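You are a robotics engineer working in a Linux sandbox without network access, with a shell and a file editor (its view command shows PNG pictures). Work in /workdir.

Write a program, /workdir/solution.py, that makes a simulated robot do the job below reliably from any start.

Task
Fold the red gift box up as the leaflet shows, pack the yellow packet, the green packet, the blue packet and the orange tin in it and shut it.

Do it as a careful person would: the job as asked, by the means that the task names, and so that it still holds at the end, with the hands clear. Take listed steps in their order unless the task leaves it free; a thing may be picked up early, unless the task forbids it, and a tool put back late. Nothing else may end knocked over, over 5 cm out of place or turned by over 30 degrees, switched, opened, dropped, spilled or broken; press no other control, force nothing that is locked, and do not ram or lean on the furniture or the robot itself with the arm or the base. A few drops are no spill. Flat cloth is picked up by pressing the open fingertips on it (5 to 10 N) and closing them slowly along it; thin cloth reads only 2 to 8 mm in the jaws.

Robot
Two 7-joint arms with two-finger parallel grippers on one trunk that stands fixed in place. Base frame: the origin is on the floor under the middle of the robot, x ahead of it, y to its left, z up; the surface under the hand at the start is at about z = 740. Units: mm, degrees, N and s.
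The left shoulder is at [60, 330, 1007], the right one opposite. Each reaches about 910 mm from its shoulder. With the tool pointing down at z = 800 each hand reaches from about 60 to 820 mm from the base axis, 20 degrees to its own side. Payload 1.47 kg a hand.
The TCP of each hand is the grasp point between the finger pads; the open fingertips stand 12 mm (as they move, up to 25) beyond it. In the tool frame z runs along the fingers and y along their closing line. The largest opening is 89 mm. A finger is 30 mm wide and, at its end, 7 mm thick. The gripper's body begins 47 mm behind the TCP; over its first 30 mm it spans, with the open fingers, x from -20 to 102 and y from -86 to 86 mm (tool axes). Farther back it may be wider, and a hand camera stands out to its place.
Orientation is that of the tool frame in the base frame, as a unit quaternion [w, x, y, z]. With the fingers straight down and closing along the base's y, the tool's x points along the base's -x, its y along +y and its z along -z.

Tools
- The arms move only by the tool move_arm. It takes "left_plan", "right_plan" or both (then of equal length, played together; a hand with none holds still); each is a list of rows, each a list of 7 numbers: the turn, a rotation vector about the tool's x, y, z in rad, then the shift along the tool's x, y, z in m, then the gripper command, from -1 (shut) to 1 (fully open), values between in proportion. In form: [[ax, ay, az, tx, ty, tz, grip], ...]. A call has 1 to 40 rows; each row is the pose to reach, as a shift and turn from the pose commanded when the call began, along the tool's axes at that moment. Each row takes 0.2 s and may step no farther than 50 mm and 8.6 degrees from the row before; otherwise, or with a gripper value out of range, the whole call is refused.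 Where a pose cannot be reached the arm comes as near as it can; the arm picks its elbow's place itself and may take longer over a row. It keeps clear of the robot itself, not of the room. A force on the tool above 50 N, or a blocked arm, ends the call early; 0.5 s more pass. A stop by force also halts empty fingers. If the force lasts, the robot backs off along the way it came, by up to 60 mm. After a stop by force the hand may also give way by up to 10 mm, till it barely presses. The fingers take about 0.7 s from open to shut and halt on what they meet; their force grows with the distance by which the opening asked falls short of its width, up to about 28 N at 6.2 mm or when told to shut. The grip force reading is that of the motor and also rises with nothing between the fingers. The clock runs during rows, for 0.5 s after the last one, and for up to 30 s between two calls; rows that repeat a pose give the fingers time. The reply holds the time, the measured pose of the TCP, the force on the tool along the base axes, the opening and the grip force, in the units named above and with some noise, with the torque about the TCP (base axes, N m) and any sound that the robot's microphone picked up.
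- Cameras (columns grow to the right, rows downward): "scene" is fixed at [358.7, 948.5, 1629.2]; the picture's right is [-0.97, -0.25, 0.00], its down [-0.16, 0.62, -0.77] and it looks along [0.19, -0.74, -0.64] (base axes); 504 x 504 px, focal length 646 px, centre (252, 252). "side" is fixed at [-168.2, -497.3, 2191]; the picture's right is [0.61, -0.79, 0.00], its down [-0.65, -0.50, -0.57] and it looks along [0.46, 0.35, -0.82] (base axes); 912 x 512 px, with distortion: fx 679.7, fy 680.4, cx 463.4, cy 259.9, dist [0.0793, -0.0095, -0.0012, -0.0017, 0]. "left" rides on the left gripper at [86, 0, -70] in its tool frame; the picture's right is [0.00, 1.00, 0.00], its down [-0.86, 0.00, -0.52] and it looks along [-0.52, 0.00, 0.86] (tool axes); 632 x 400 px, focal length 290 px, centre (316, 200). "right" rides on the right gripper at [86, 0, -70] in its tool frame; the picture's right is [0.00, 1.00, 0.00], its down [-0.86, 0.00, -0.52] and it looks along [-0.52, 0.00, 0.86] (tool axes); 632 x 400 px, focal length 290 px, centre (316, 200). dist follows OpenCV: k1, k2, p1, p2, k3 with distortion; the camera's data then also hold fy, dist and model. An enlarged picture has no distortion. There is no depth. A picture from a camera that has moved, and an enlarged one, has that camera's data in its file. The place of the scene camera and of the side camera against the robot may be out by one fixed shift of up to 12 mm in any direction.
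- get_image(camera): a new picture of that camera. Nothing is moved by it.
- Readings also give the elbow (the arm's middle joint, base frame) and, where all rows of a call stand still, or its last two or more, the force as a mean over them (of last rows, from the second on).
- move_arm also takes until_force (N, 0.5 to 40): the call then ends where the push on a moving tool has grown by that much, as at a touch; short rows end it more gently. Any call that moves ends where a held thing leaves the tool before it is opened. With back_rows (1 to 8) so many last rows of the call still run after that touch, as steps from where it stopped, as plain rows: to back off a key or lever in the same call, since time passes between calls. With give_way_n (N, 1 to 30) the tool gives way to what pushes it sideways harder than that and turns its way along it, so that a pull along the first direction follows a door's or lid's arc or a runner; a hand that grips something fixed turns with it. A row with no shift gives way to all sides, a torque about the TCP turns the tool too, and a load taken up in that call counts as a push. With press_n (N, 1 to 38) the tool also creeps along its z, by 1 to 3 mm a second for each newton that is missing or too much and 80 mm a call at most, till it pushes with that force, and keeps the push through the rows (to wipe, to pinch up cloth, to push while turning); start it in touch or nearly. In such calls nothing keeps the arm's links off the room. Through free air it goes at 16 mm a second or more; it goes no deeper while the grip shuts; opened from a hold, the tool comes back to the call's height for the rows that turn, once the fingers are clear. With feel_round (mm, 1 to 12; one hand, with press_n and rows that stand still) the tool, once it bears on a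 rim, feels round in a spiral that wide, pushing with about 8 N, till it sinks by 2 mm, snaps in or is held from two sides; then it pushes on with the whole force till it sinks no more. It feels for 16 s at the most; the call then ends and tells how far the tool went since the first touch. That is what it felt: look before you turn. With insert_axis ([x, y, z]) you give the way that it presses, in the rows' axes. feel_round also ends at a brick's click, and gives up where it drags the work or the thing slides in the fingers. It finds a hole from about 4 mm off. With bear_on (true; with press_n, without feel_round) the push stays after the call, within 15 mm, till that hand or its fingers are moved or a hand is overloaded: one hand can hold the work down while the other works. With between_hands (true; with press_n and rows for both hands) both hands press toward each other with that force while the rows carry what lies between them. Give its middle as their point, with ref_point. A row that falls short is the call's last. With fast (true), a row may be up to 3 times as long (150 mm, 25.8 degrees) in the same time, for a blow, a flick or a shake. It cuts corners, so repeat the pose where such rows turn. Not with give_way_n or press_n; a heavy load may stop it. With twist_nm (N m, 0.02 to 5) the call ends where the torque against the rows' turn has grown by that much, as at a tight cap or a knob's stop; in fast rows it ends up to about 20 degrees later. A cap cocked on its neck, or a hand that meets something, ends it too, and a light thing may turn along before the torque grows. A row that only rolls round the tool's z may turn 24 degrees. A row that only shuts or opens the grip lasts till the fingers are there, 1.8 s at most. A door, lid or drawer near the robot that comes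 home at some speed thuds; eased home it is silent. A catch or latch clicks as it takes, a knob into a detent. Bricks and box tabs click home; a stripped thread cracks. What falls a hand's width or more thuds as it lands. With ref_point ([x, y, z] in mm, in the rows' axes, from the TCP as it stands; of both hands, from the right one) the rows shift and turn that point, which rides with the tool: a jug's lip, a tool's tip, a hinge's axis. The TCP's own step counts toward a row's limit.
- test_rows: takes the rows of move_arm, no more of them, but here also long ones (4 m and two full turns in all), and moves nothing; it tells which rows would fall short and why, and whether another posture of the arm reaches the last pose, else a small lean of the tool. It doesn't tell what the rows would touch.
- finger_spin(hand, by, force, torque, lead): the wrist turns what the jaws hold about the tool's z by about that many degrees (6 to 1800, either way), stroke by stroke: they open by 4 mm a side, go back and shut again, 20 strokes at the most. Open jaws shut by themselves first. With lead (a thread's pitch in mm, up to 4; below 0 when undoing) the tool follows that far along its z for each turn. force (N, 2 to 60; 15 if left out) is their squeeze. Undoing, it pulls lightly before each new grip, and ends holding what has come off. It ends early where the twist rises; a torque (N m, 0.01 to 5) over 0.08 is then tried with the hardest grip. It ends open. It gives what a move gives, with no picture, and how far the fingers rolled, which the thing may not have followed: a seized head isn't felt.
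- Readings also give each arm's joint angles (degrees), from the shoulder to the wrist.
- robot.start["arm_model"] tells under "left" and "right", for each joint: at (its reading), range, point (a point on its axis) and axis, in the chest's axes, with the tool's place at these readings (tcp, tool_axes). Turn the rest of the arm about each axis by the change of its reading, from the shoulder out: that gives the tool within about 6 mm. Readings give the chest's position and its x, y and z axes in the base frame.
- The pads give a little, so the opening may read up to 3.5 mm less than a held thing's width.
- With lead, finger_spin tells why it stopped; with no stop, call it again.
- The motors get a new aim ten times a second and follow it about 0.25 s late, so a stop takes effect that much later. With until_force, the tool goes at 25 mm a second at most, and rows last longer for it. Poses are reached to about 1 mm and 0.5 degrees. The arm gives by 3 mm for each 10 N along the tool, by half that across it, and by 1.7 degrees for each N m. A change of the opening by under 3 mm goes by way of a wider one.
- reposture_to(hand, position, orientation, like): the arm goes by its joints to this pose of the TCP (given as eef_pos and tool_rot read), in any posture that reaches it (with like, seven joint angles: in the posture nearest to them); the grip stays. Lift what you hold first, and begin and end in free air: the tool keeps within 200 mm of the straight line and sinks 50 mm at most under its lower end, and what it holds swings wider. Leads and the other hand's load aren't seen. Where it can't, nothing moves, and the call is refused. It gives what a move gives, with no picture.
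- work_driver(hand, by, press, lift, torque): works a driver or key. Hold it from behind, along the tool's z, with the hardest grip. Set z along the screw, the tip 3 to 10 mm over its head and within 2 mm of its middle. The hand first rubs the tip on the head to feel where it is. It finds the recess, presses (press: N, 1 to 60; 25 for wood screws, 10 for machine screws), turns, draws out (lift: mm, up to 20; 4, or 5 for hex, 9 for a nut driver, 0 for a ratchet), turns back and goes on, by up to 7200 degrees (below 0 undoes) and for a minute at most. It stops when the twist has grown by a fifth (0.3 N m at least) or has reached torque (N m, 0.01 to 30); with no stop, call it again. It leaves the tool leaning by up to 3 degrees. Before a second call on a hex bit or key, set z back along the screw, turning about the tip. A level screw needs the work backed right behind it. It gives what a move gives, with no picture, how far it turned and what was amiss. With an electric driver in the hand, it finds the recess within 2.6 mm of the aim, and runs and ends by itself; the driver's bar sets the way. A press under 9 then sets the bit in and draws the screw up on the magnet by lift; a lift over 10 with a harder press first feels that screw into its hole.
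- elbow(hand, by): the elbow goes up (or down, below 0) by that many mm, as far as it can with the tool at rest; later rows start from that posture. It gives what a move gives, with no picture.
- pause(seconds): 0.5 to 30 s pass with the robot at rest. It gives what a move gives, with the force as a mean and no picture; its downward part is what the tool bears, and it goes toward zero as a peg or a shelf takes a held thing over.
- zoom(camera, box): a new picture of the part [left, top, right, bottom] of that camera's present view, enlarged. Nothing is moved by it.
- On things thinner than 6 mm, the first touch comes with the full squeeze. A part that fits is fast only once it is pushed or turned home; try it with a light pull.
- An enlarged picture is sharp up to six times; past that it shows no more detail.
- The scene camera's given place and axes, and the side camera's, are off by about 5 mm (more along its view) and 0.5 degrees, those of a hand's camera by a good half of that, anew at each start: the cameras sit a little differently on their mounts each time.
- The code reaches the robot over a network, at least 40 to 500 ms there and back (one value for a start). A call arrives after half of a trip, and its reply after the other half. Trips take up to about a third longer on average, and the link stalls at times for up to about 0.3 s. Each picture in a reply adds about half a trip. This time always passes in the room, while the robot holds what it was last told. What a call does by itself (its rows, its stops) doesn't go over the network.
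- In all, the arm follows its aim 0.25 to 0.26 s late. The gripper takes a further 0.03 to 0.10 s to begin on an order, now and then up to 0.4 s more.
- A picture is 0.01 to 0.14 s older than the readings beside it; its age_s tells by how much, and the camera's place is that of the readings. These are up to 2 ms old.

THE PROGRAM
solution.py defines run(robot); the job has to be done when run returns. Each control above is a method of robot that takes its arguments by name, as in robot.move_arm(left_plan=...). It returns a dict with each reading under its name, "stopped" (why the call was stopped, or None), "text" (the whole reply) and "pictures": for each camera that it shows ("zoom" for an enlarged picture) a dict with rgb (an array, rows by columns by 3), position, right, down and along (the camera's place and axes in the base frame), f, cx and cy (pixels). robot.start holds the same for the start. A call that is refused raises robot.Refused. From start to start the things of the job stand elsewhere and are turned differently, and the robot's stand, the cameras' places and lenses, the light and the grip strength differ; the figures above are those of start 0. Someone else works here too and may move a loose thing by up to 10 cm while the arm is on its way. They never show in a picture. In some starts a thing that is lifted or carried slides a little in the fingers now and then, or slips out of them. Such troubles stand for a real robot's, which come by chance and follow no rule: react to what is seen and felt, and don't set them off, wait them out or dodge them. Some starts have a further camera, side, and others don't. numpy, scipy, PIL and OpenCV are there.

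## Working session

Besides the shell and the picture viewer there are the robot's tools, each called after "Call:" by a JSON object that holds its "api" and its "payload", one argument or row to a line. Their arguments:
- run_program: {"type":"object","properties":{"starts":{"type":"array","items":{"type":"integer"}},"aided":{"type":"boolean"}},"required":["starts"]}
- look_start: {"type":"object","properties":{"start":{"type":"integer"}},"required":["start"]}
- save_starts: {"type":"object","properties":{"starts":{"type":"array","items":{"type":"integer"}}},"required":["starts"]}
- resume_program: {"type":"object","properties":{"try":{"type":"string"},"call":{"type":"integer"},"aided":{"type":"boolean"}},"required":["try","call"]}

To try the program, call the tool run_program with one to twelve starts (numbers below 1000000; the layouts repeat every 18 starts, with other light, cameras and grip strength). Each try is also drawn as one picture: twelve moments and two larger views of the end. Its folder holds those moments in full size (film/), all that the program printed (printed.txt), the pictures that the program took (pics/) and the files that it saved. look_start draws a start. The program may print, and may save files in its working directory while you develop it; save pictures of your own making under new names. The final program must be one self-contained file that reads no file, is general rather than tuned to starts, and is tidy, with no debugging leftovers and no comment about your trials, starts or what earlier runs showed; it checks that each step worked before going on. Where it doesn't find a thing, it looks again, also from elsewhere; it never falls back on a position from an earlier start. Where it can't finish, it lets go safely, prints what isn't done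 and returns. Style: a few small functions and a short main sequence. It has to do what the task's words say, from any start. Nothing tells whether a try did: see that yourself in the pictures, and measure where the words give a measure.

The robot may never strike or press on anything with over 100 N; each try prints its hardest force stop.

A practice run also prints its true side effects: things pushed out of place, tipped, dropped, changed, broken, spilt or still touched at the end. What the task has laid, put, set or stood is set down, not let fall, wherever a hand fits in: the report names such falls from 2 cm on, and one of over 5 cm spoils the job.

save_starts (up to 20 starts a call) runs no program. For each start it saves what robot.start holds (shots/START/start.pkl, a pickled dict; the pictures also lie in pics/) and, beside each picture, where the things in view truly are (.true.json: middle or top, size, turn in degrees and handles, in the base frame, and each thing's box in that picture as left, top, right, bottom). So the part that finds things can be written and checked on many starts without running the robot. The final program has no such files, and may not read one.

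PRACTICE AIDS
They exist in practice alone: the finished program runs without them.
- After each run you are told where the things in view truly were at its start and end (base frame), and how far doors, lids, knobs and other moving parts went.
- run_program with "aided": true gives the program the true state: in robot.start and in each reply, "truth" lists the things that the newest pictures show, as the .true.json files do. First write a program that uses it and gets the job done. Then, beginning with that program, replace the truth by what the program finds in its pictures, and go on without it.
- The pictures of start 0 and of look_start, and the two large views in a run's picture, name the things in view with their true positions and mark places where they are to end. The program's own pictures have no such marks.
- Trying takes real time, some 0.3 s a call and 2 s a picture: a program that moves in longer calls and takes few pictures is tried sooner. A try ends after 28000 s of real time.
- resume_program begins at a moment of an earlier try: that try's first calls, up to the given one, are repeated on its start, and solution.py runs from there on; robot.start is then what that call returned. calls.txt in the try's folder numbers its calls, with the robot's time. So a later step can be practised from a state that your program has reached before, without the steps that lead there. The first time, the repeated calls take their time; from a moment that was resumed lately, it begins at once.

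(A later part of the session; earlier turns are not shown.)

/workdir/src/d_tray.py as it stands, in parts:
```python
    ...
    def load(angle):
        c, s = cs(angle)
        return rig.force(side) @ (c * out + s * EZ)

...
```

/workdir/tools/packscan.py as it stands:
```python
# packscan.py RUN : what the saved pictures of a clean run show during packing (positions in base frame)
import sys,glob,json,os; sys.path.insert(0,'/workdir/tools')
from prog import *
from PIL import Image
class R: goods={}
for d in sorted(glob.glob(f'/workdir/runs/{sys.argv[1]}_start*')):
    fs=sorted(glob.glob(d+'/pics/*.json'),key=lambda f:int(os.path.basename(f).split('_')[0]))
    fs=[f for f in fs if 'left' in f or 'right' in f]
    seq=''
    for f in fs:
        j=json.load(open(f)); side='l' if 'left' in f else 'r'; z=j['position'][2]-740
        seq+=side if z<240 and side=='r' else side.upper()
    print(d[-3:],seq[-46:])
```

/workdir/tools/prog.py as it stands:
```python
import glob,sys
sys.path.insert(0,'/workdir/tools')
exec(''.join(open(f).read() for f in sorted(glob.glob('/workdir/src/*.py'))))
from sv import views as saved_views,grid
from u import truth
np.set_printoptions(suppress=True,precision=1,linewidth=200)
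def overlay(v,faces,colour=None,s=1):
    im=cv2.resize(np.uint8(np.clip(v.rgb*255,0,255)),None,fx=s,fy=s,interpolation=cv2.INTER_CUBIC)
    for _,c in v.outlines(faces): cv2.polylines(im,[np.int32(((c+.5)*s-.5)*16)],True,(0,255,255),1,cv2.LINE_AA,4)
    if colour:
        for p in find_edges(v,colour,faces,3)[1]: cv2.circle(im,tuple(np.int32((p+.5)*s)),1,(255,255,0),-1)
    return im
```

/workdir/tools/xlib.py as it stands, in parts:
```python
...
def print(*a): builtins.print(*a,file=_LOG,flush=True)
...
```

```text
truly, at the start (base frame, mm): red gift box middle [504.0, 23.0, 741.0], turned -87.0 degrees; yellow packet middle [275.0, -39.0, 749.0], turned 57.0 degrees; red gift box inside top [505.0, 23.0, 743.0], turned -87.0 degrees; green packet middle [358.0, -213.0, 749.0], turned -103.0 degrees; blue packet middle [491.0, -222.0, 749.0], turned -48.0 degrees; orange tin middle [655.0, -215.0, 749.0], turned -65.0 degrees; red gift box left side middle [498.0, 149.0, 741.0], turned to 0.0 degrees (shut 90.0, open 0.0); red gift box left front ear middle [403.0, 145.0, 741.0], turned to -0.0 degrees (shut 90.0, open 0.0); red gift box front wall middle [410.0, 19.0, 741.0], turned to -0.0 degrees (shut 90.0, open 0.0); red gift box wall top middle [382.0, 18.0, 741.0], turned to -0.0 degrees (shut 90.0, open 0.0); red gift box inner wall middle [355.0, 17.0, 741.0], turned to -0.0 degrees (shut 90.0, open 0.0); herb basket middle [419.0, -325.0, 767.0], turned 90.0 degrees; riser stem middle [534.0, -335.0, 822.0], turned 90.0 degrees; red gift box left back ear middle [591.0, 153.0, 741.0], turned to 0.0 degrees (shut 90.0, open 0.0); red gift box back wall middle [597.0, 27.0, 741.0], turned to -0.0 degrees (shut 90.0, open 0.0); spreader disc middle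 [314.0, -330.0, 748.0], turned 90.0 degrees
truly, at the end (base frame, mm): red gift box middle [415.0, 99.0, 741.0], turned -88.0 degrees; yellow packet middle [450.0, 98.0, 752.0], turned -88.0 degrees; red gift box inside top [416.0, 99.0, 743.0], turned -88.0 degrees; green packet middle [415.0, 164.0, 752.0], turned -179.0 degrees; blue packet middle [417.0, 35.0, 752.0], turned 4.0 degrees; orange tin middle [394.0, 99.0, 752.0], turned 8.0 degrees; red gift box left lid wing middle [416.0, 197.0, 772.0], turned to 89.9 degrees (shut 90.0, open 0.0); red gift box right lid wing middle [422.0, 4.0, 772.0], turned to 95.6 degrees (shut 90.0, open 0.0); red gift box left side middle [412.0, 201.0, 766.0], turned to 89.5 degrees (shut 90.0, open 0.0); red gift box right side middle [418.0, -2.0, 766.0], turned to 89.5 degrees (shut 90.0, open 0.0); red gift box left back ear middle [478.0, 176.0, 766.0], turned to 89.4 degrees (shut 90.0, open 0.0); red gift box left front ear middle [347.0, 170.0, 766.0], turned to 89.6 degrees (shut 90.0, open 0.0); red gift box right front ear middle [351.0, 25.0, 766.0], turned to 89.6 degrees (shut 90.0, open 0.0); red gift box right back ear middle [483.0, 27.0, 766.0], turned to 89.4 degrees (shut 90.0, open 0.0); red gift box lid middle [422.0, 100.0, 791.0], turned to 92.4 degrees (shut 90.0, open 0.0); red gift box wall top middle [349.0, 97.0, 790.0], turned to 91.0 degrees (shut 90.0, open 0.0)
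truly, parts that move: red gift box left side turns from 90 (shut) to 0 (open) degrees: 0 at the start, 0 to 135.9 on the way, 89.5 at the end; red gift box left front ear turns from 90 (shut) to 0 (open) degrees: -0 at the start, -2.9 to 147.3 on the way, 89.6 at the end; red gift box front wall turns from 90 (shut) to 0 (open) degrees: -0 at the start, -0.1 to 90.6 on the way, 89.4 at the end; red gift box wall top turns from 90 (shut) to 0 (open) degrees: -0 at the start, -0.1 to 97.6 on the way, 91 at the end; red gift box inner wall turns from 90 (shut) to 0 (open) degrees: -0 at the start, -0 to 109 on the way, 88.2 at the end; red gift box left back ear turns from 90 (shut) to 0 (open) degrees: 0 at the start, -2.8 to 153.8 on the way, 89.4 at the end; red gift box back wall turns from 90 (shut) to 0 (open) degrees: -0 at the start, -1.7 to 70.8 on the way, 13.6 at the end; red gift box right front ear turns from 90 (shut) to 0 (open) degrees: -0 at the start, -0.8 to 147.6 on the way, 89.6 at the end

start 410: the program ran to its end; ended at 987 s after 427 calls; force stops 0; side effects: none; picture: runs/083_start410/film.png
truly, at the start (base frame, mm): red gift box middle [549.0, 96.0, 741.0], turned 52.0 degrees; yellow packet middle [672.0, -139.0, 749.0], turned 165.0 degrees; red gift box inside top [548.0, 97.0, 743.0], turned 52.0 degrees; green packet middle [343.0, -189.0, 749.0], turned 71.0 degrees; blue packet middle [662.0, -255.0, 749.0], turned 103.0 degrees; orange tin middle [450.0, -116.0, 749.0], turned 90.0 degrees; red gift box back wall middle [475.0, 154.0, 741.0], turned to -0.0 degrees (shut 90.0, open 0.0); red gift box left back ear middle [398.0, 55.0, 741.0], turned to 0.0 degrees (shut 90.0, open 0.0); red gift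 box left side middle [471.0, -3.0, 741.0], turned to 0.0 degrees (shut 90.0, open 0.0); red gift box lid middle [406.0, 209.0, 741.0], turned to -0.0 degrees (shut 90.0, open 0.0); red gift box left lid wing middle [332.0, 120.0, 741.0], turned to 0.0 degrees (shut 90.0, open 0.0); herb basket middle [469.0, -325.0, 767.0], turned 90.0 degrees; red gift box right back ear middle [554.0, 252.0, 741.0], turned to 0.0 degrees (shut 90.0, open 0.0); red gift box front wall middle [622.0, 38.0, 741.0], turned to -0.0 degrees (shut 90.0, open 0.0); spreader disc middle [364.0, -330.0, 748.0], turned 90.0 degrees; red gift box lid flap middle [340.0, 261.0, 741.0], turned to 0.0 degrees (shut 90.0, open 0.0)
truly, at the end (base frame, mm): red gift box middle [413.0, 100.0, 741.0], turned -89.0 degrees; yellow packet middle [447.0, 99.0, 752.0], turned -89.0 degrees; red gift box inside top [415.0, 100.0, 743.0], turned -89.0 degrees; green packet middle [410.0, 165.0, 752.0], turned 1.0 degrees; blue packet middle [413.0, 34.0, 752.0], turned 180.0 degrees; orange tin middle [391.0, 100.0, 752.0], turned -75.0 degrees; red gift box left lid wing middle [416.0, 197.0, 772.0], turned to 90.4 degrees (shut 90.0, open 0.0); red gift box right lid wing middle [418.0, 3.0, 772.0], turned to 90.5 degrees (shut 90.0, open 0.0); red gift box left side middle [412.0, 201.0, 766.0], turned to 89.5 degrees (shut 90.0, open 0.0); red gift box right side middle [414.0, -2.0, 766.0], turned to 89.5 degrees (shut 90.0, open 0.0); red gift box left front ear middle [346.0, 172.0, 766.0], turned to 89.6 degrees (shut 90.0, open 0.0); red gift box left back ear middle [478.0, 174.0, 766.0], turned to 89.4 degrees (shut 90.0, open 0.0); red gift box right back ear middle [480.0, 26.0, 766.0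], turned to 89.4 degrees (shut 90.0, open 0.0); red gift box right front ear middle [348.0, 27.0, 766.0], turned to 89.6 degrees (shut 90.0, open 0.0); red gift box lid middle [420.0, 100.0, 790.0], turned to 92.7 degrees (shut 90.0, open 0.0); red gift box wall top middle [347.0, 99.0, 791.0], turned to 89.2 degrees (shut 90.0, open 0.0)
truly, parts that move: red gift box back wall turns from 90 (shut) to 0 (open) degrees: -0 at the start, -1.6 to 71.7 on the way, 14.6 at the end; red gift box left back ear turns from 90 (shut) to 0 (open) degrees: 0 at the start, -2.4 to 154.4 on the way, 89.4 at the end; red gift box left side turns from 90 (shut) to 0 (open) degrees: 0 at the start, 0 to 135.6 on the way, 89.5 at the end; red gift box lid turns from 90 (shut) to 0 (open) degrees: -0 at the start, -0.5 to 92.7 on the way, 92.7 at the end; red gift box left lid wing turns from 90 (shut) to 0 (open) degrees: 0 at the start, -0.1 to 154.9 on the way, 90.4 at the end; red gift box right back ear turns from 90 (shut) to 0 (open) degrees: 0 at the start, -1.8 to 152.4 on the way, 89.4 at the end; red gift box front wall turns from 90 (shut) to 0 (open) degrees: -0 at the start, -0.2 to 90.6 on the way, 89.4 at the end; red gift box lid flap turns from 90 (shut) to 0 (open) degrees: 0 at the start, 0 to 134.6 on the way, 87 at the end

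start 430: the program ran to its end; ended at 829 s after 404 calls; force stops 0; side effects: none; picture: runs/083_start430/film.png
truly, at the start (base frame, mm): red gift box middle [533.0, 165.0, 741.0], turned -111.0 degrees; yellow packet middle [359.0, -57.0, 749.0], turned 11.0 degrees; red gift box inside top [535.0, 164.0, 743.0], turned -111.0 degrees; green packet middle [448.0, -94.0, 749.0], turned -107.0 degrees; blue packet middle [461.0, -11.0, 749.0], turned -4.0 degrees; orange tin middle [531.0, -103.0, 749.0], turned 101.0 degrees; herb basket middle [469.0, -175.0, 767.0], turned 90.0 degrees; riser stem middle [584.0, -185.0, 822.0], turned 90.0 degrees; spreader disc middle [364.0, -180.0, 748.0], turned 90.0 degrees; red gift box right side middle [488.0, 47.0, 741.0], turned to 0.0 degrees (shut 90.0, open 0.0); red tea plaque middle [334.0, -290.0, 766.0], turned -90.0 degrees; red gift box right back ear middle [575.0, 14.0, 741.0], turned to 0.0 degrees (shut 90.0, open 0.0); red gift box wall top middle [420.0, 208.0, 741.0], turned to -0.0 degrees (shut 90.0, open 0.0); red gift box inner wall middle [394.0, 218.0, 741.0], turned to -0.0 degrees (shut 90.0, open 0.0); red gift box front wall middle [446.0, 198.0, 741.0], turned to -0.0 degrees (shut 90.0, open 0.0); red gift box right front ear middle [399.0, 81.0, 741.0], turned to -0.0 degrees (shut 90.0, open 0.0)
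truly, at the end (base frame, mm): red gift box middle [414.0, 172.0, 741.0], turned -89.0 degrees; yellow packet middle [453.0, 172.0, 752.0], turned -89.0 degrees; red gift box inside top [416.0, 172.0, 743.0], turned -89.0 degrees; green packet middle [415.0, 237.0, 752.0], turned -178.0 degrees; blue packet middle [418.0, 111.0, 752.0], turned 1.0 degrees; orange tin middle [395.0, 173.0, 752.0], turned 66.0 degrees; red gift box left lid wing middle [416.0, 269.0, 772.0], turned to 90.3 degrees (shut 90.0, open 0.0); red gift box right lid wing middle [420.0, 77.0, 772.0], turned to 95.0 degrees (shut 90.0, open 0.0); red gift box left side middle [412.0, 274.0, 766.0], turned to 89.5 degrees (shut 90.0, open 0.0); red gift box right side middle [416.0, 70.0, 766.0], turned to 89.5 degrees (shut 90.0, open 0.0); red gift box left back ear middle [479.0, 247.0, 766.0], turned to 89.4 degrees (shut 90.0, open 0.0); red gift box left front ear middle [347.0, 243.0, 766.0], turned to 89.6 degrees (shut 90.0, open 0.0); red gift box right front ear middle [350.0, 98.0, 766.0], turned to 89.6 degrees (shut 90.0, open 0.0); red gift box right back ear middle [482.0, 99.0, 766.0], turned to 89.4 degrees (shut 90.0, open 0.0); red gift box lid middle [421.0, 172.0, 791.0], turned to 92.5 degrees (shut 90.0, open 0.0); red gift box wall top middle [348.0, 171.0, 791.0], turned to 89.6 degrees (shut 90.0, open 0.0)
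truly, parts that move: red gift box right side turns from 90 (shut) to 0 (open) degrees: 0 at the start, 0 to 135 on the way, 89.5 at the end; red gift box right back ear turns from 90 (shut) to 0 (open) degrees: 0 at the start, -1.4 to 151.2 on the way, 89.4 at the end; red gift box wall top turns from 90 (shut) to 0 (open) degrees: -0 at the start, -0.1 to 93 on the way, 89.6 at the end; red gift box inner wall turns from 90 (shut) to 0 (open) degrees: -0 at the start, -0 to 122.5 on the way, 89.6 at the end; red gift box front wall turns from 90 (shut) to 0 (open) degrees: -0 at the start, -0.1 to 90.8 on the way, 89.4 at the end; red gift box right front ear turns from 90 (shut) to 0 (open) degrees: -0 at the start, -1.4 to 146.5 on the way, 89.6 at the end; red gift box left front ear turns from 90 (shut) to 0 (open) degrees: -0 at the start, -1.5 to 147.6 on the way, 89.6 at the end; red gift box left side turns from 90 (shut) to 0 (open) degrees: 0 at the start, -0.1 to 135 on the way, 89.5 at the end
```

```bash
cd /workdir; ls runs | tail -14; for d in runs/083_*; do echo "$d: $(cat $d/printed.txt | head -3)"; done; python tools/packscan.py 083
```

```text
081_start1009
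082_start1009
083_start217
083_start237
083_start256
083_start275
083_start299
083_start323
083_start330
083_start350
083_start370
083_start391
083_start410
083_start430
runs/083_start217: 
runs/083_start237: 
runs/083_start256: 
runs/083_start275: 
runs/083_start299: 
runs/083_start323: 
runs/083_start330: 
runs/083_start350: 
runs/083_start370: 
runs/083_start391: 
runs/083_start410: 
runs/083_start430: 
217 RLRRLRLLRRLRLLRLRLLRLLLRLRrLLRrLLRrLLRrLLRLRLR
237 RLRRLRLLRRLRLLRLRLLRLLLRLRrLLRrLLRrLLRrLLRLRLR
256 RLRRLRLLRRLRLLRLRLLRLLLRLRrLLRrLLRrLLRrLLRLRLR
275 LRRLRLLRRLRLLRLRLLRLLLRLRrrLLRrLLRrLLRrLLRLRLR
299 RLRRLRLLRRLRLLRLRLLRLLLRLRrLLRrLLRrLLRrLLRLRLR
323 RLLRRLRLLRLRLLRLLLRLRrLLRrLLRrLRRRrLLRrLLRLRLR
330 RRLRLLRRLRLLRLRLLRLLLRLRrLLRrLLRrrrLLRrLLRLRLR
350 RLRRLRLLRRLRLLRLRLLRLLLRLRrLLRrLLRrLLRrLLRLRLR
370 RLRRLRLLRRLRLLRLRLLRLLLRLRrLLRrLLRrLLRrLLRLRLR
391 RLRRLRLLRRLRLLRLRLLRLLLRLRrLLRrLLRrLLRrLLRLRLR
410 RLRRLRLLRRLRLLRLRLLRLLLRLRrLLRrLLRrLLRrLLRLRLR
430 RRLRLLRRLRLLRLRLLRLLLRLRrrrLLRrLLRrLLRrLLRLRLR
```

```bash
cd /workdir; python - <<'E'
from PIL import Image
import glob
fs=sorted(glob.glob('runs/083_*/film.png'))
print(Image.open(fs[0]).size)
import os
print(os.listdir('runs/083_start217/film'))
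E
sed -n 1,3p runs/083_start323/calls.txt | cut -c1-200; wc -l runs/083_start323/calls.txt
```

```text
(1280, 1000)
['02_69s.png', '07_305s.png', '04_156s.png', '09_534s.png', '01_34s.png', '11_818s.png', '05_197s.png', '00_0s.png', '10_662s.png', '08_387s.png', '03_112s.png', '06_247s.png']
1 1.2 s reposture_to
2 3.8 s reposture_to
3 4.0 s get_image
439 runs/083_start323/calls.txt
```

View /workdir/runs/083_start323/film.png

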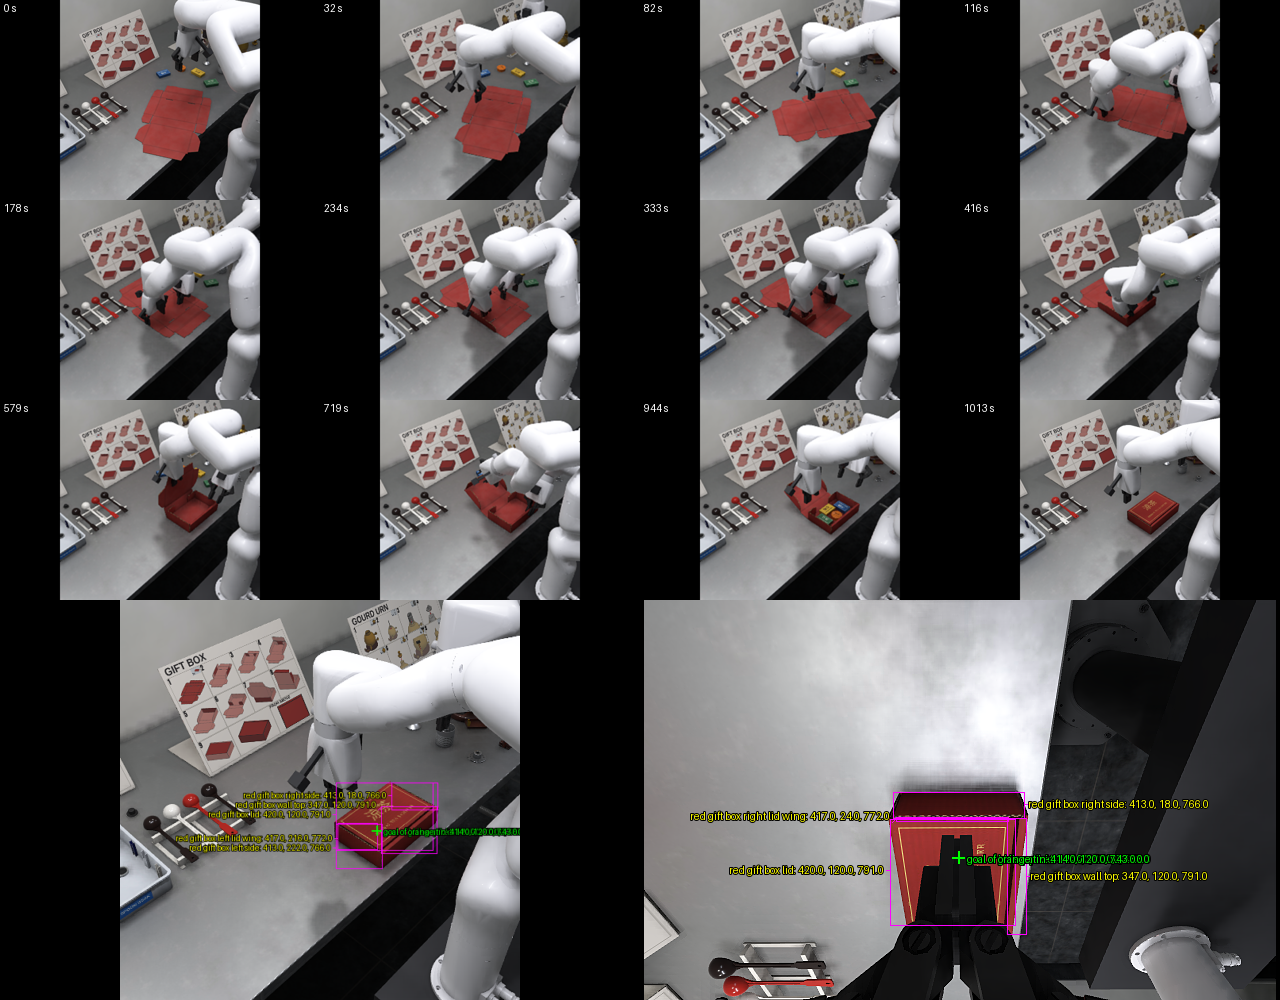

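```bash
cd /workdir && python - <<'E'
from PIL import Image, ImageDraw
import glob
ds=sorted(glob.glob('runs/083_*'))
W=320
m=Image.new('RGB',(W*4,W*3))
for i,d in enumerate(ds):
    f=sorted(glob.glob(d+'/film/11_*'))[0]
    im=Image.open(f).convert('RGB')
    if i==0: print(im.size)
    w,h=im.size
    im=im.crop((int(w*.3),int(h*.25),int(w*.95),int(h*.9))).resize((W,W),Image.LANCZOS)
    ImageDraw.Draw(im).text((4,4),d[-8:],fill='yellow')
    m.paste(im,((i%4)*W,(i//4)*W))
m.save('pics/ends083.png')
E
cat tools/packscan.py; cat tools/montage.py; sed -n 340,400p runs/083_start323/calls.txt | cut -c1-120 | paste - - - 
```

```text
(640, 400)
# packscan.py RUN : what the saved pictures of a clean run show during packing (positions in base frame)
import sys,glob,json,os; sys.path.insert(0,'/workdir/tools')
from prog import *
from PIL import Image
class R: goods={}
for d in sorted(glob.glob(f'/workdir/runs/{sys.argv[1]}_start*')):
    fs=sorted(glob.glob(d+'/pics/*.json'),key=lambda f:int(os.path.basename(f).split('_')[0]))
    fs=[f for f in fs if 'left' in f or 'right' in f]
    seq=''
    for f in fs:
        j=json.load(open(f)); side='l' if 'left' in f else 'r'; z=j['position'][2]-740
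        seq+=side if z<240 and side=='r' else side.upper()
    print(d[-3:],seq[-46:])
import sys,glob,os,cv2,numpy as np
d=sys.argv[1]; lo,hi=int(sys.argv[2]),int(sys.argv[3])
fs=sorted([f for f in glob.glob(d+'/pics/*.png') if ('left' in f or 'right' in f)],key=lambda f:int(os.path.basename(f).split('_')[0]))
fs=fs[lo:hi if hi else None]
ims=[]
for f in fs:
    im=cv2.resize(cv2.imread(f),(395,250),interpolation=cv2.INTER_AREA); cv2.putText(im,os.path.basename(f)[:-4],(4,16),0,.55,(0,255,255),2); ims.append(im)
while len(ims)%4: ims.append(ims[0]*0)
cv2.imwrite('/workdir/pics/m.png',np.vstack([np.hstack(ims[i:i+4]) for i in range(0,len(ims),4)]))
340 791.6 s get_image	341 796.5 s reposture_to	342 797.8 s move_arm
343 798.1 s get_image	344 801.2 s move_arm	345 803.0 s move_arm
346 804.4 s move_arm	347 805.6 s move_arm	348 809.1 s move_arm
349 809.4 s get_image	350 813.5 s move_arm	351 817.7 s move_arm
352 819.0 s move_arm	353 820.8 s move_arm	354 822.3 s move_arm
355 822.6 s get_image	356 825.5 s move_arm	357 827.4 s reposture_to
358 827.6 s get_image	359 833.9 s reposture_to	360 835.3 s move_arm
361 835.6 s get_image	362 838.8 s move_arm	363 840.6 s move_arm
364 842.0 s move_arm	365 843.2 s move_arm	366 848.8 s move_arm
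367 850.1 s move_arm	368 850.3 s get_image	369 852.9 s move_arm
370 857.7 s reposture_to	371 857.9 s get_image	372 862.6 s reposture_to
373 862.9 s get_image	374 867.6 s reposture_to	375 867.9 s get_image
376 872.8 s reposture_to	377 874.9 s move_arm	378 875.2 s get_image
379 878.2 s move_arm	380 880.0 s move_arm	381 881.0 s move_arm
382 882.6 s move_arm	383 885.8 s move_arm	384 886.0 s get_image
385 888.9 s move_arm	386 893.1 s move_arm	387 894.2 s move_arm
388 896.0 s move_arm	389 897.3 s move_arm	390 897.5 s get_image
391 900.5 s move_arm	392 902.1 s reposture_to	393 902.5 s get_image
394 906.8 s move_arm	395 909.4 s reposture_to	396 910.9 s move_arm
397 911.2 s get_image	398 914.1 s move_arm	399 915.9 s move_arm
400 917.4 s move_arm		
```

View /workdir/pics/ends083.png

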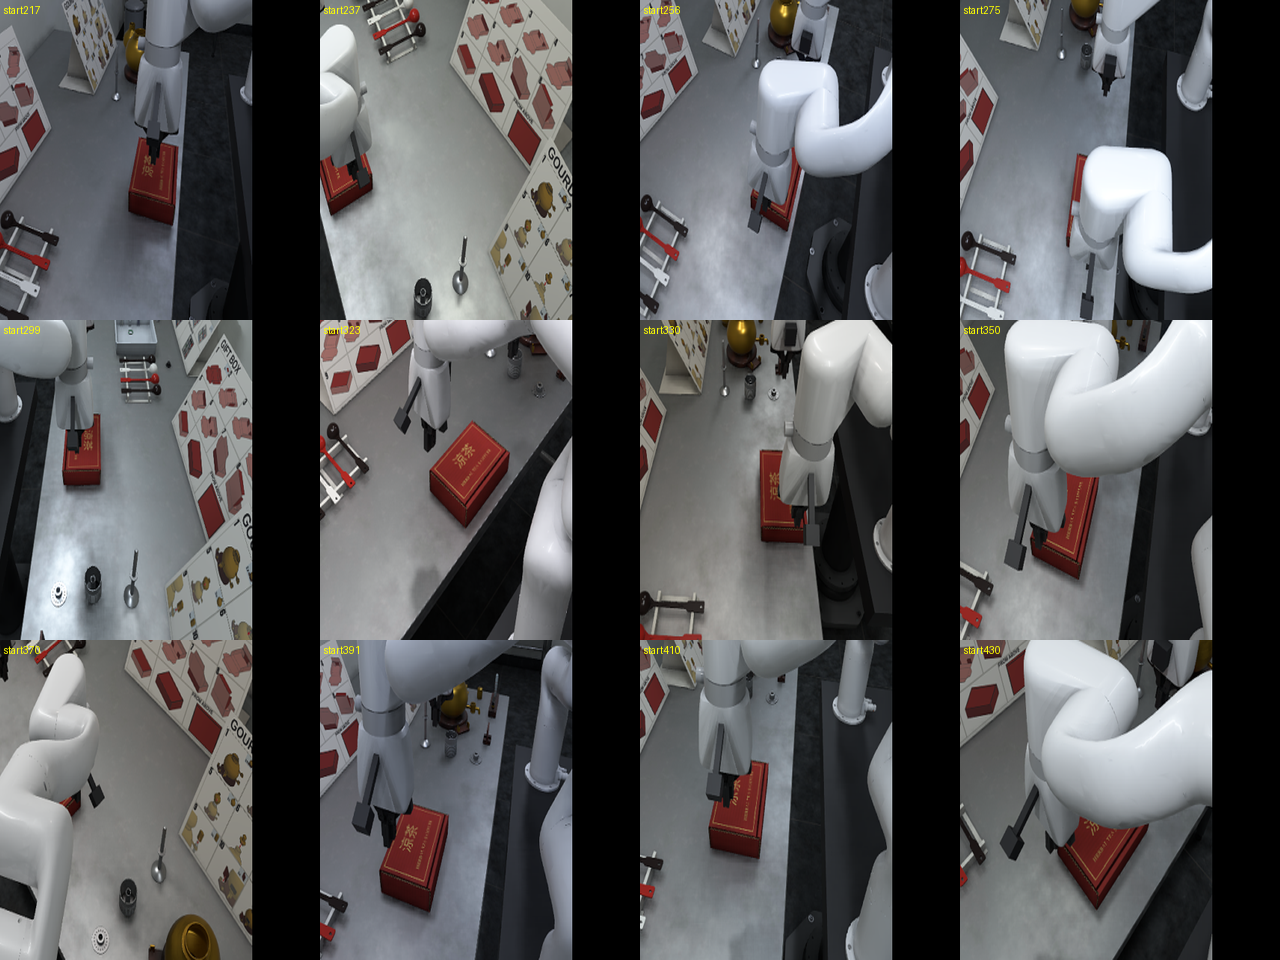

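```bash
cd /workdir && python - <<'E'
import glob,os,cv2,numpy as np
ims=[]
for d in sorted(glob.glob('runs/083_*')):
    fs=sorted([f for f in glob.glob(d+'/pics/*.png') if ('left' in f or 'right' in f)],key=lambda f:int(os.path.basename(f).split('_')[0]))
    for f in fs[-2:]:
        im=cv2.resize(cv2.imread(f),(316,200),interpolation=cv2.INTER_AREA); cv2.putText(im,d[-3:]+' '+os.path.basename(f)[:-4],(4,16),0,.5,(0,255,255),2); ims.append(im)
cv2.imwrite('pics/ends083h.png',np.vstack([np.hstack(ims[i:i+4]) for i in range(0,len(ims),4)]))
E
python tools/montage.py runs/083_start323 -24 -8
```

```text
(no output)
```

View /workdir/pics/ends083h.png

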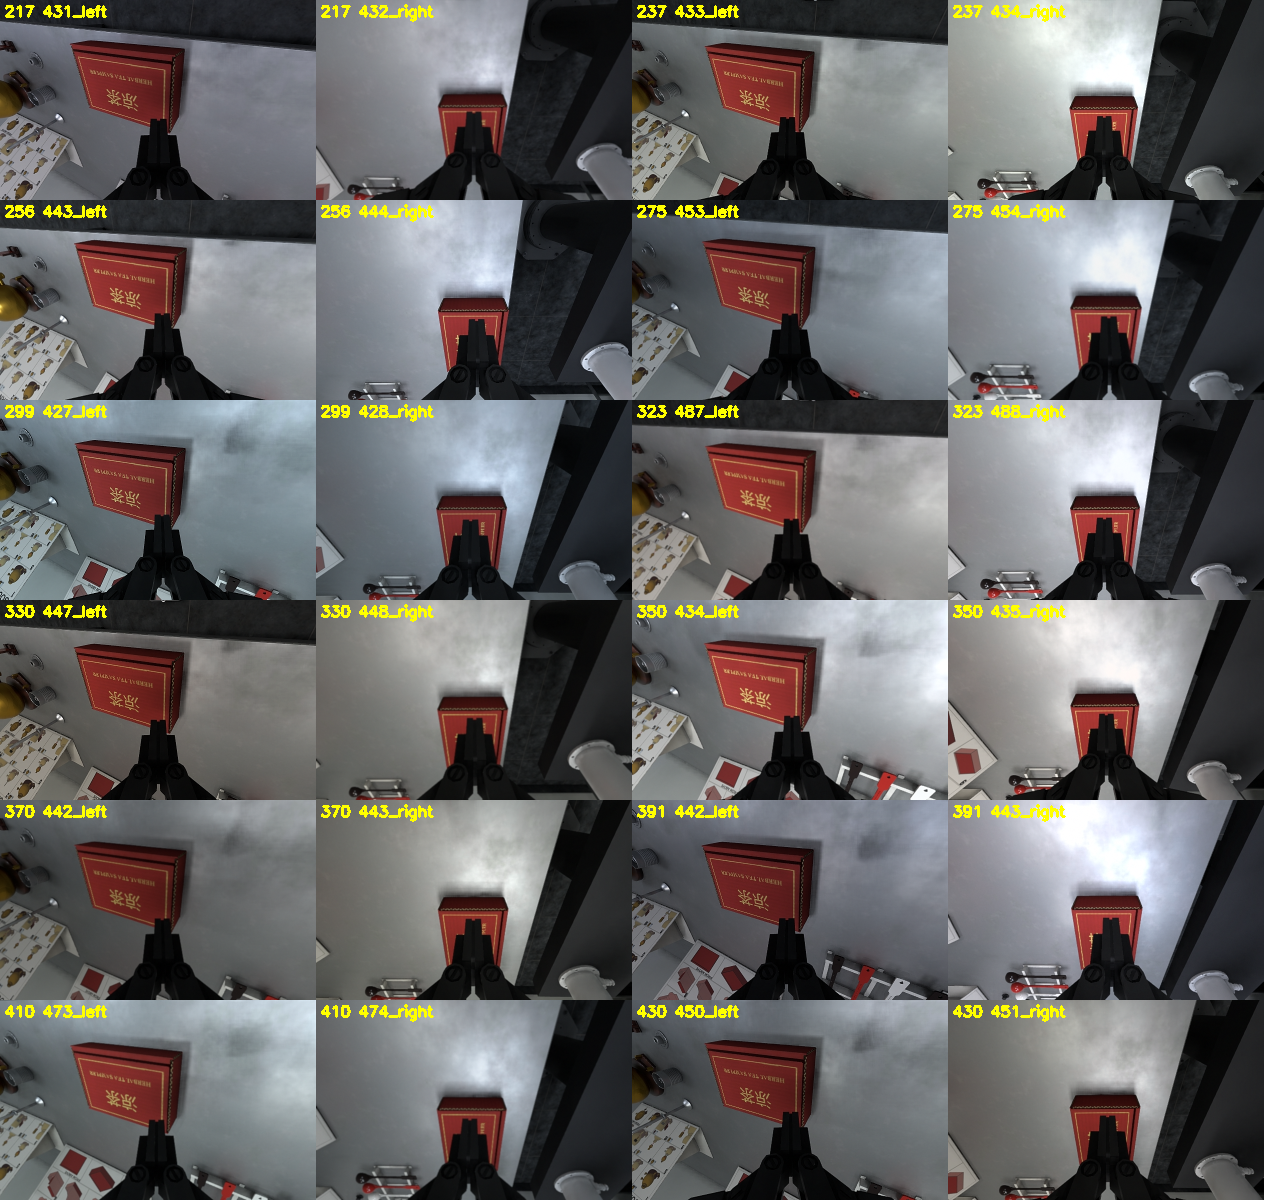

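View /workdir/pics/m.png

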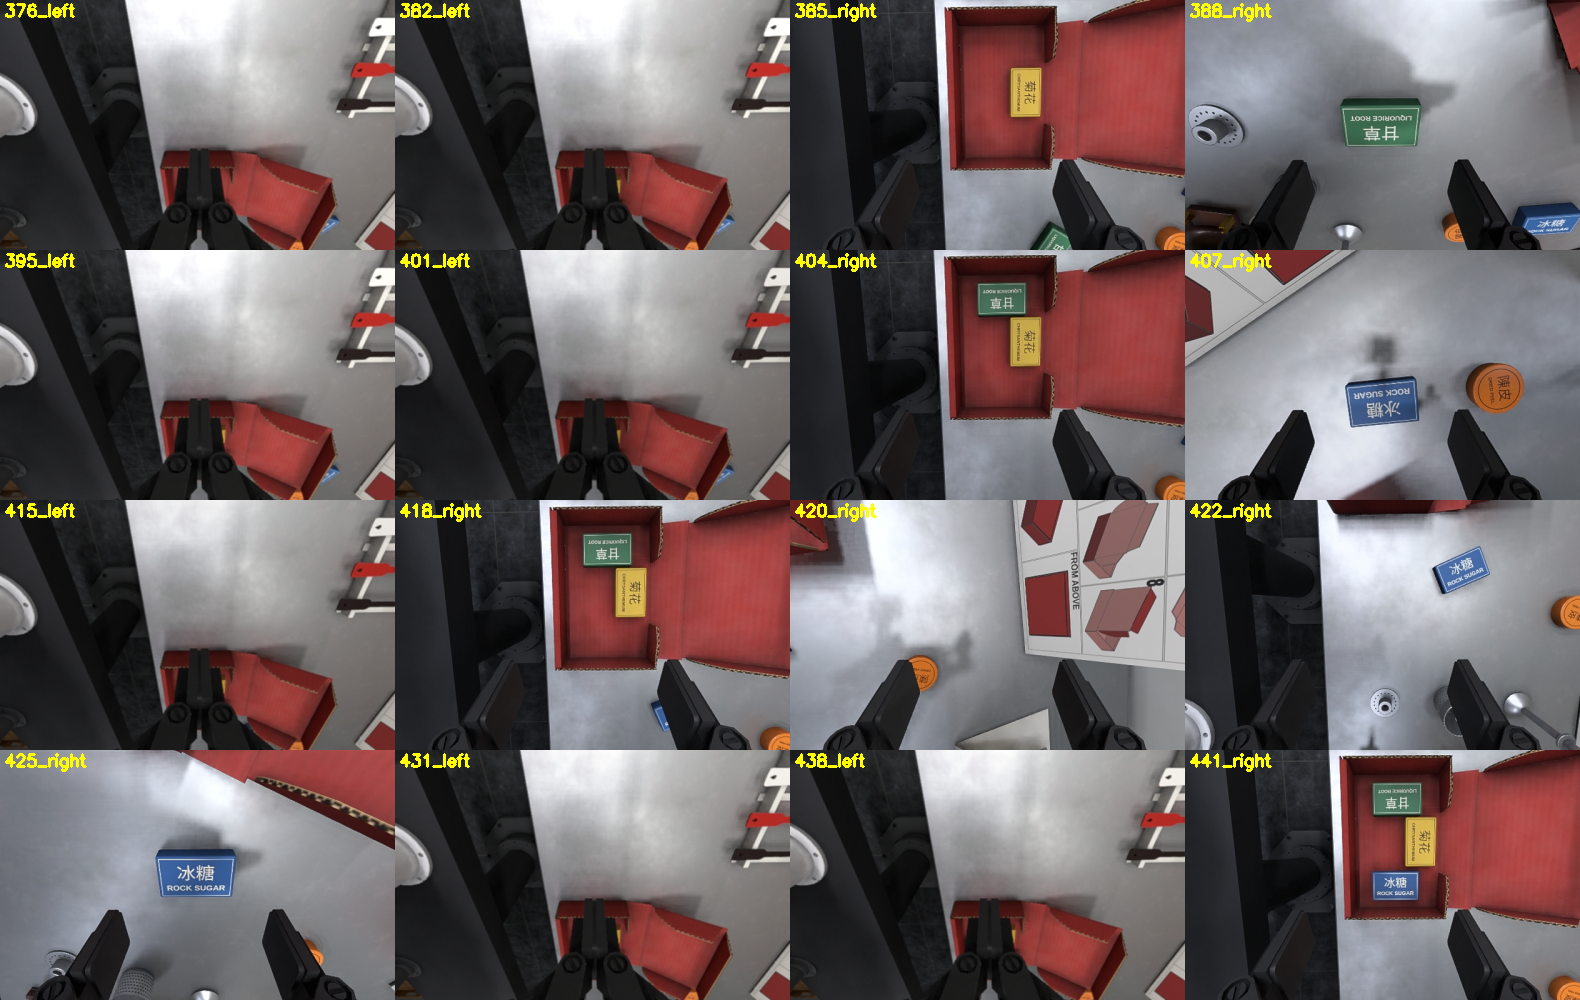

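```bash
cd /workdir && cat > tools/hovers.py <<'E'
# hovers.py RUN : pictures in which the right hand hovered more than once over a thing
import sys,glob,json,os,cv2,numpy as np
rows=[]
for d in sorted(glob.glob(f'/workdir/runs/{sys.argv[1]}_start*')):
    fs=sorted([f for f in glob.glob(d+'/pics/*.json') if 'left' in f or 'right' in f],key=lambda f:int(os.path.basename(f).split('_')[0]))
    low=[('right' in f and json.load(open(f))['position'][2]-740<240) for f in fs]
    i=0
    while i<len(fs):
        j=i
        while j<len(fs) and low[j]: j+=1
        if j-i>1:
            ims=[]
            for f in fs[i:j][:4]:
                im=cv2.resize(cv2.imread(f[:-5]+'.png'),(316,200),interpolation=cv2.INTER_AREA)
                cv2.putText(im,d.split('start')[-1]+' '+os.path.basename(f)[:-5],(4,16),0,.5,(0,255,255),2); ims.append(im)
                print(d.split('start')[-1],os.path.basename(f),np.round(json.load(open(f))['position']))
            while len(ims)<4: ims.append(ims[0]*0)
            rows.append(np.hstack(ims))
        i=max(j,i+1)
cv2.imwrite('/workdir/pics/m.png',np.vstack(rows))
E
python tools/hovers.py 083
```

```text
275 343_right.json [ 677. -214.  902.]
275 352_right.json [ 567. -176.  896.]
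330 373_right.json [711.  69. 896.]
330 381_right.json [698.  65. 916.]
330 385_right.json [755.  -6. 897.]
430 340_right.json [344.  27. 896.]
430 346_right.json [451. -18. 902.]
430 350_right.json [456.  14. 905.]
```

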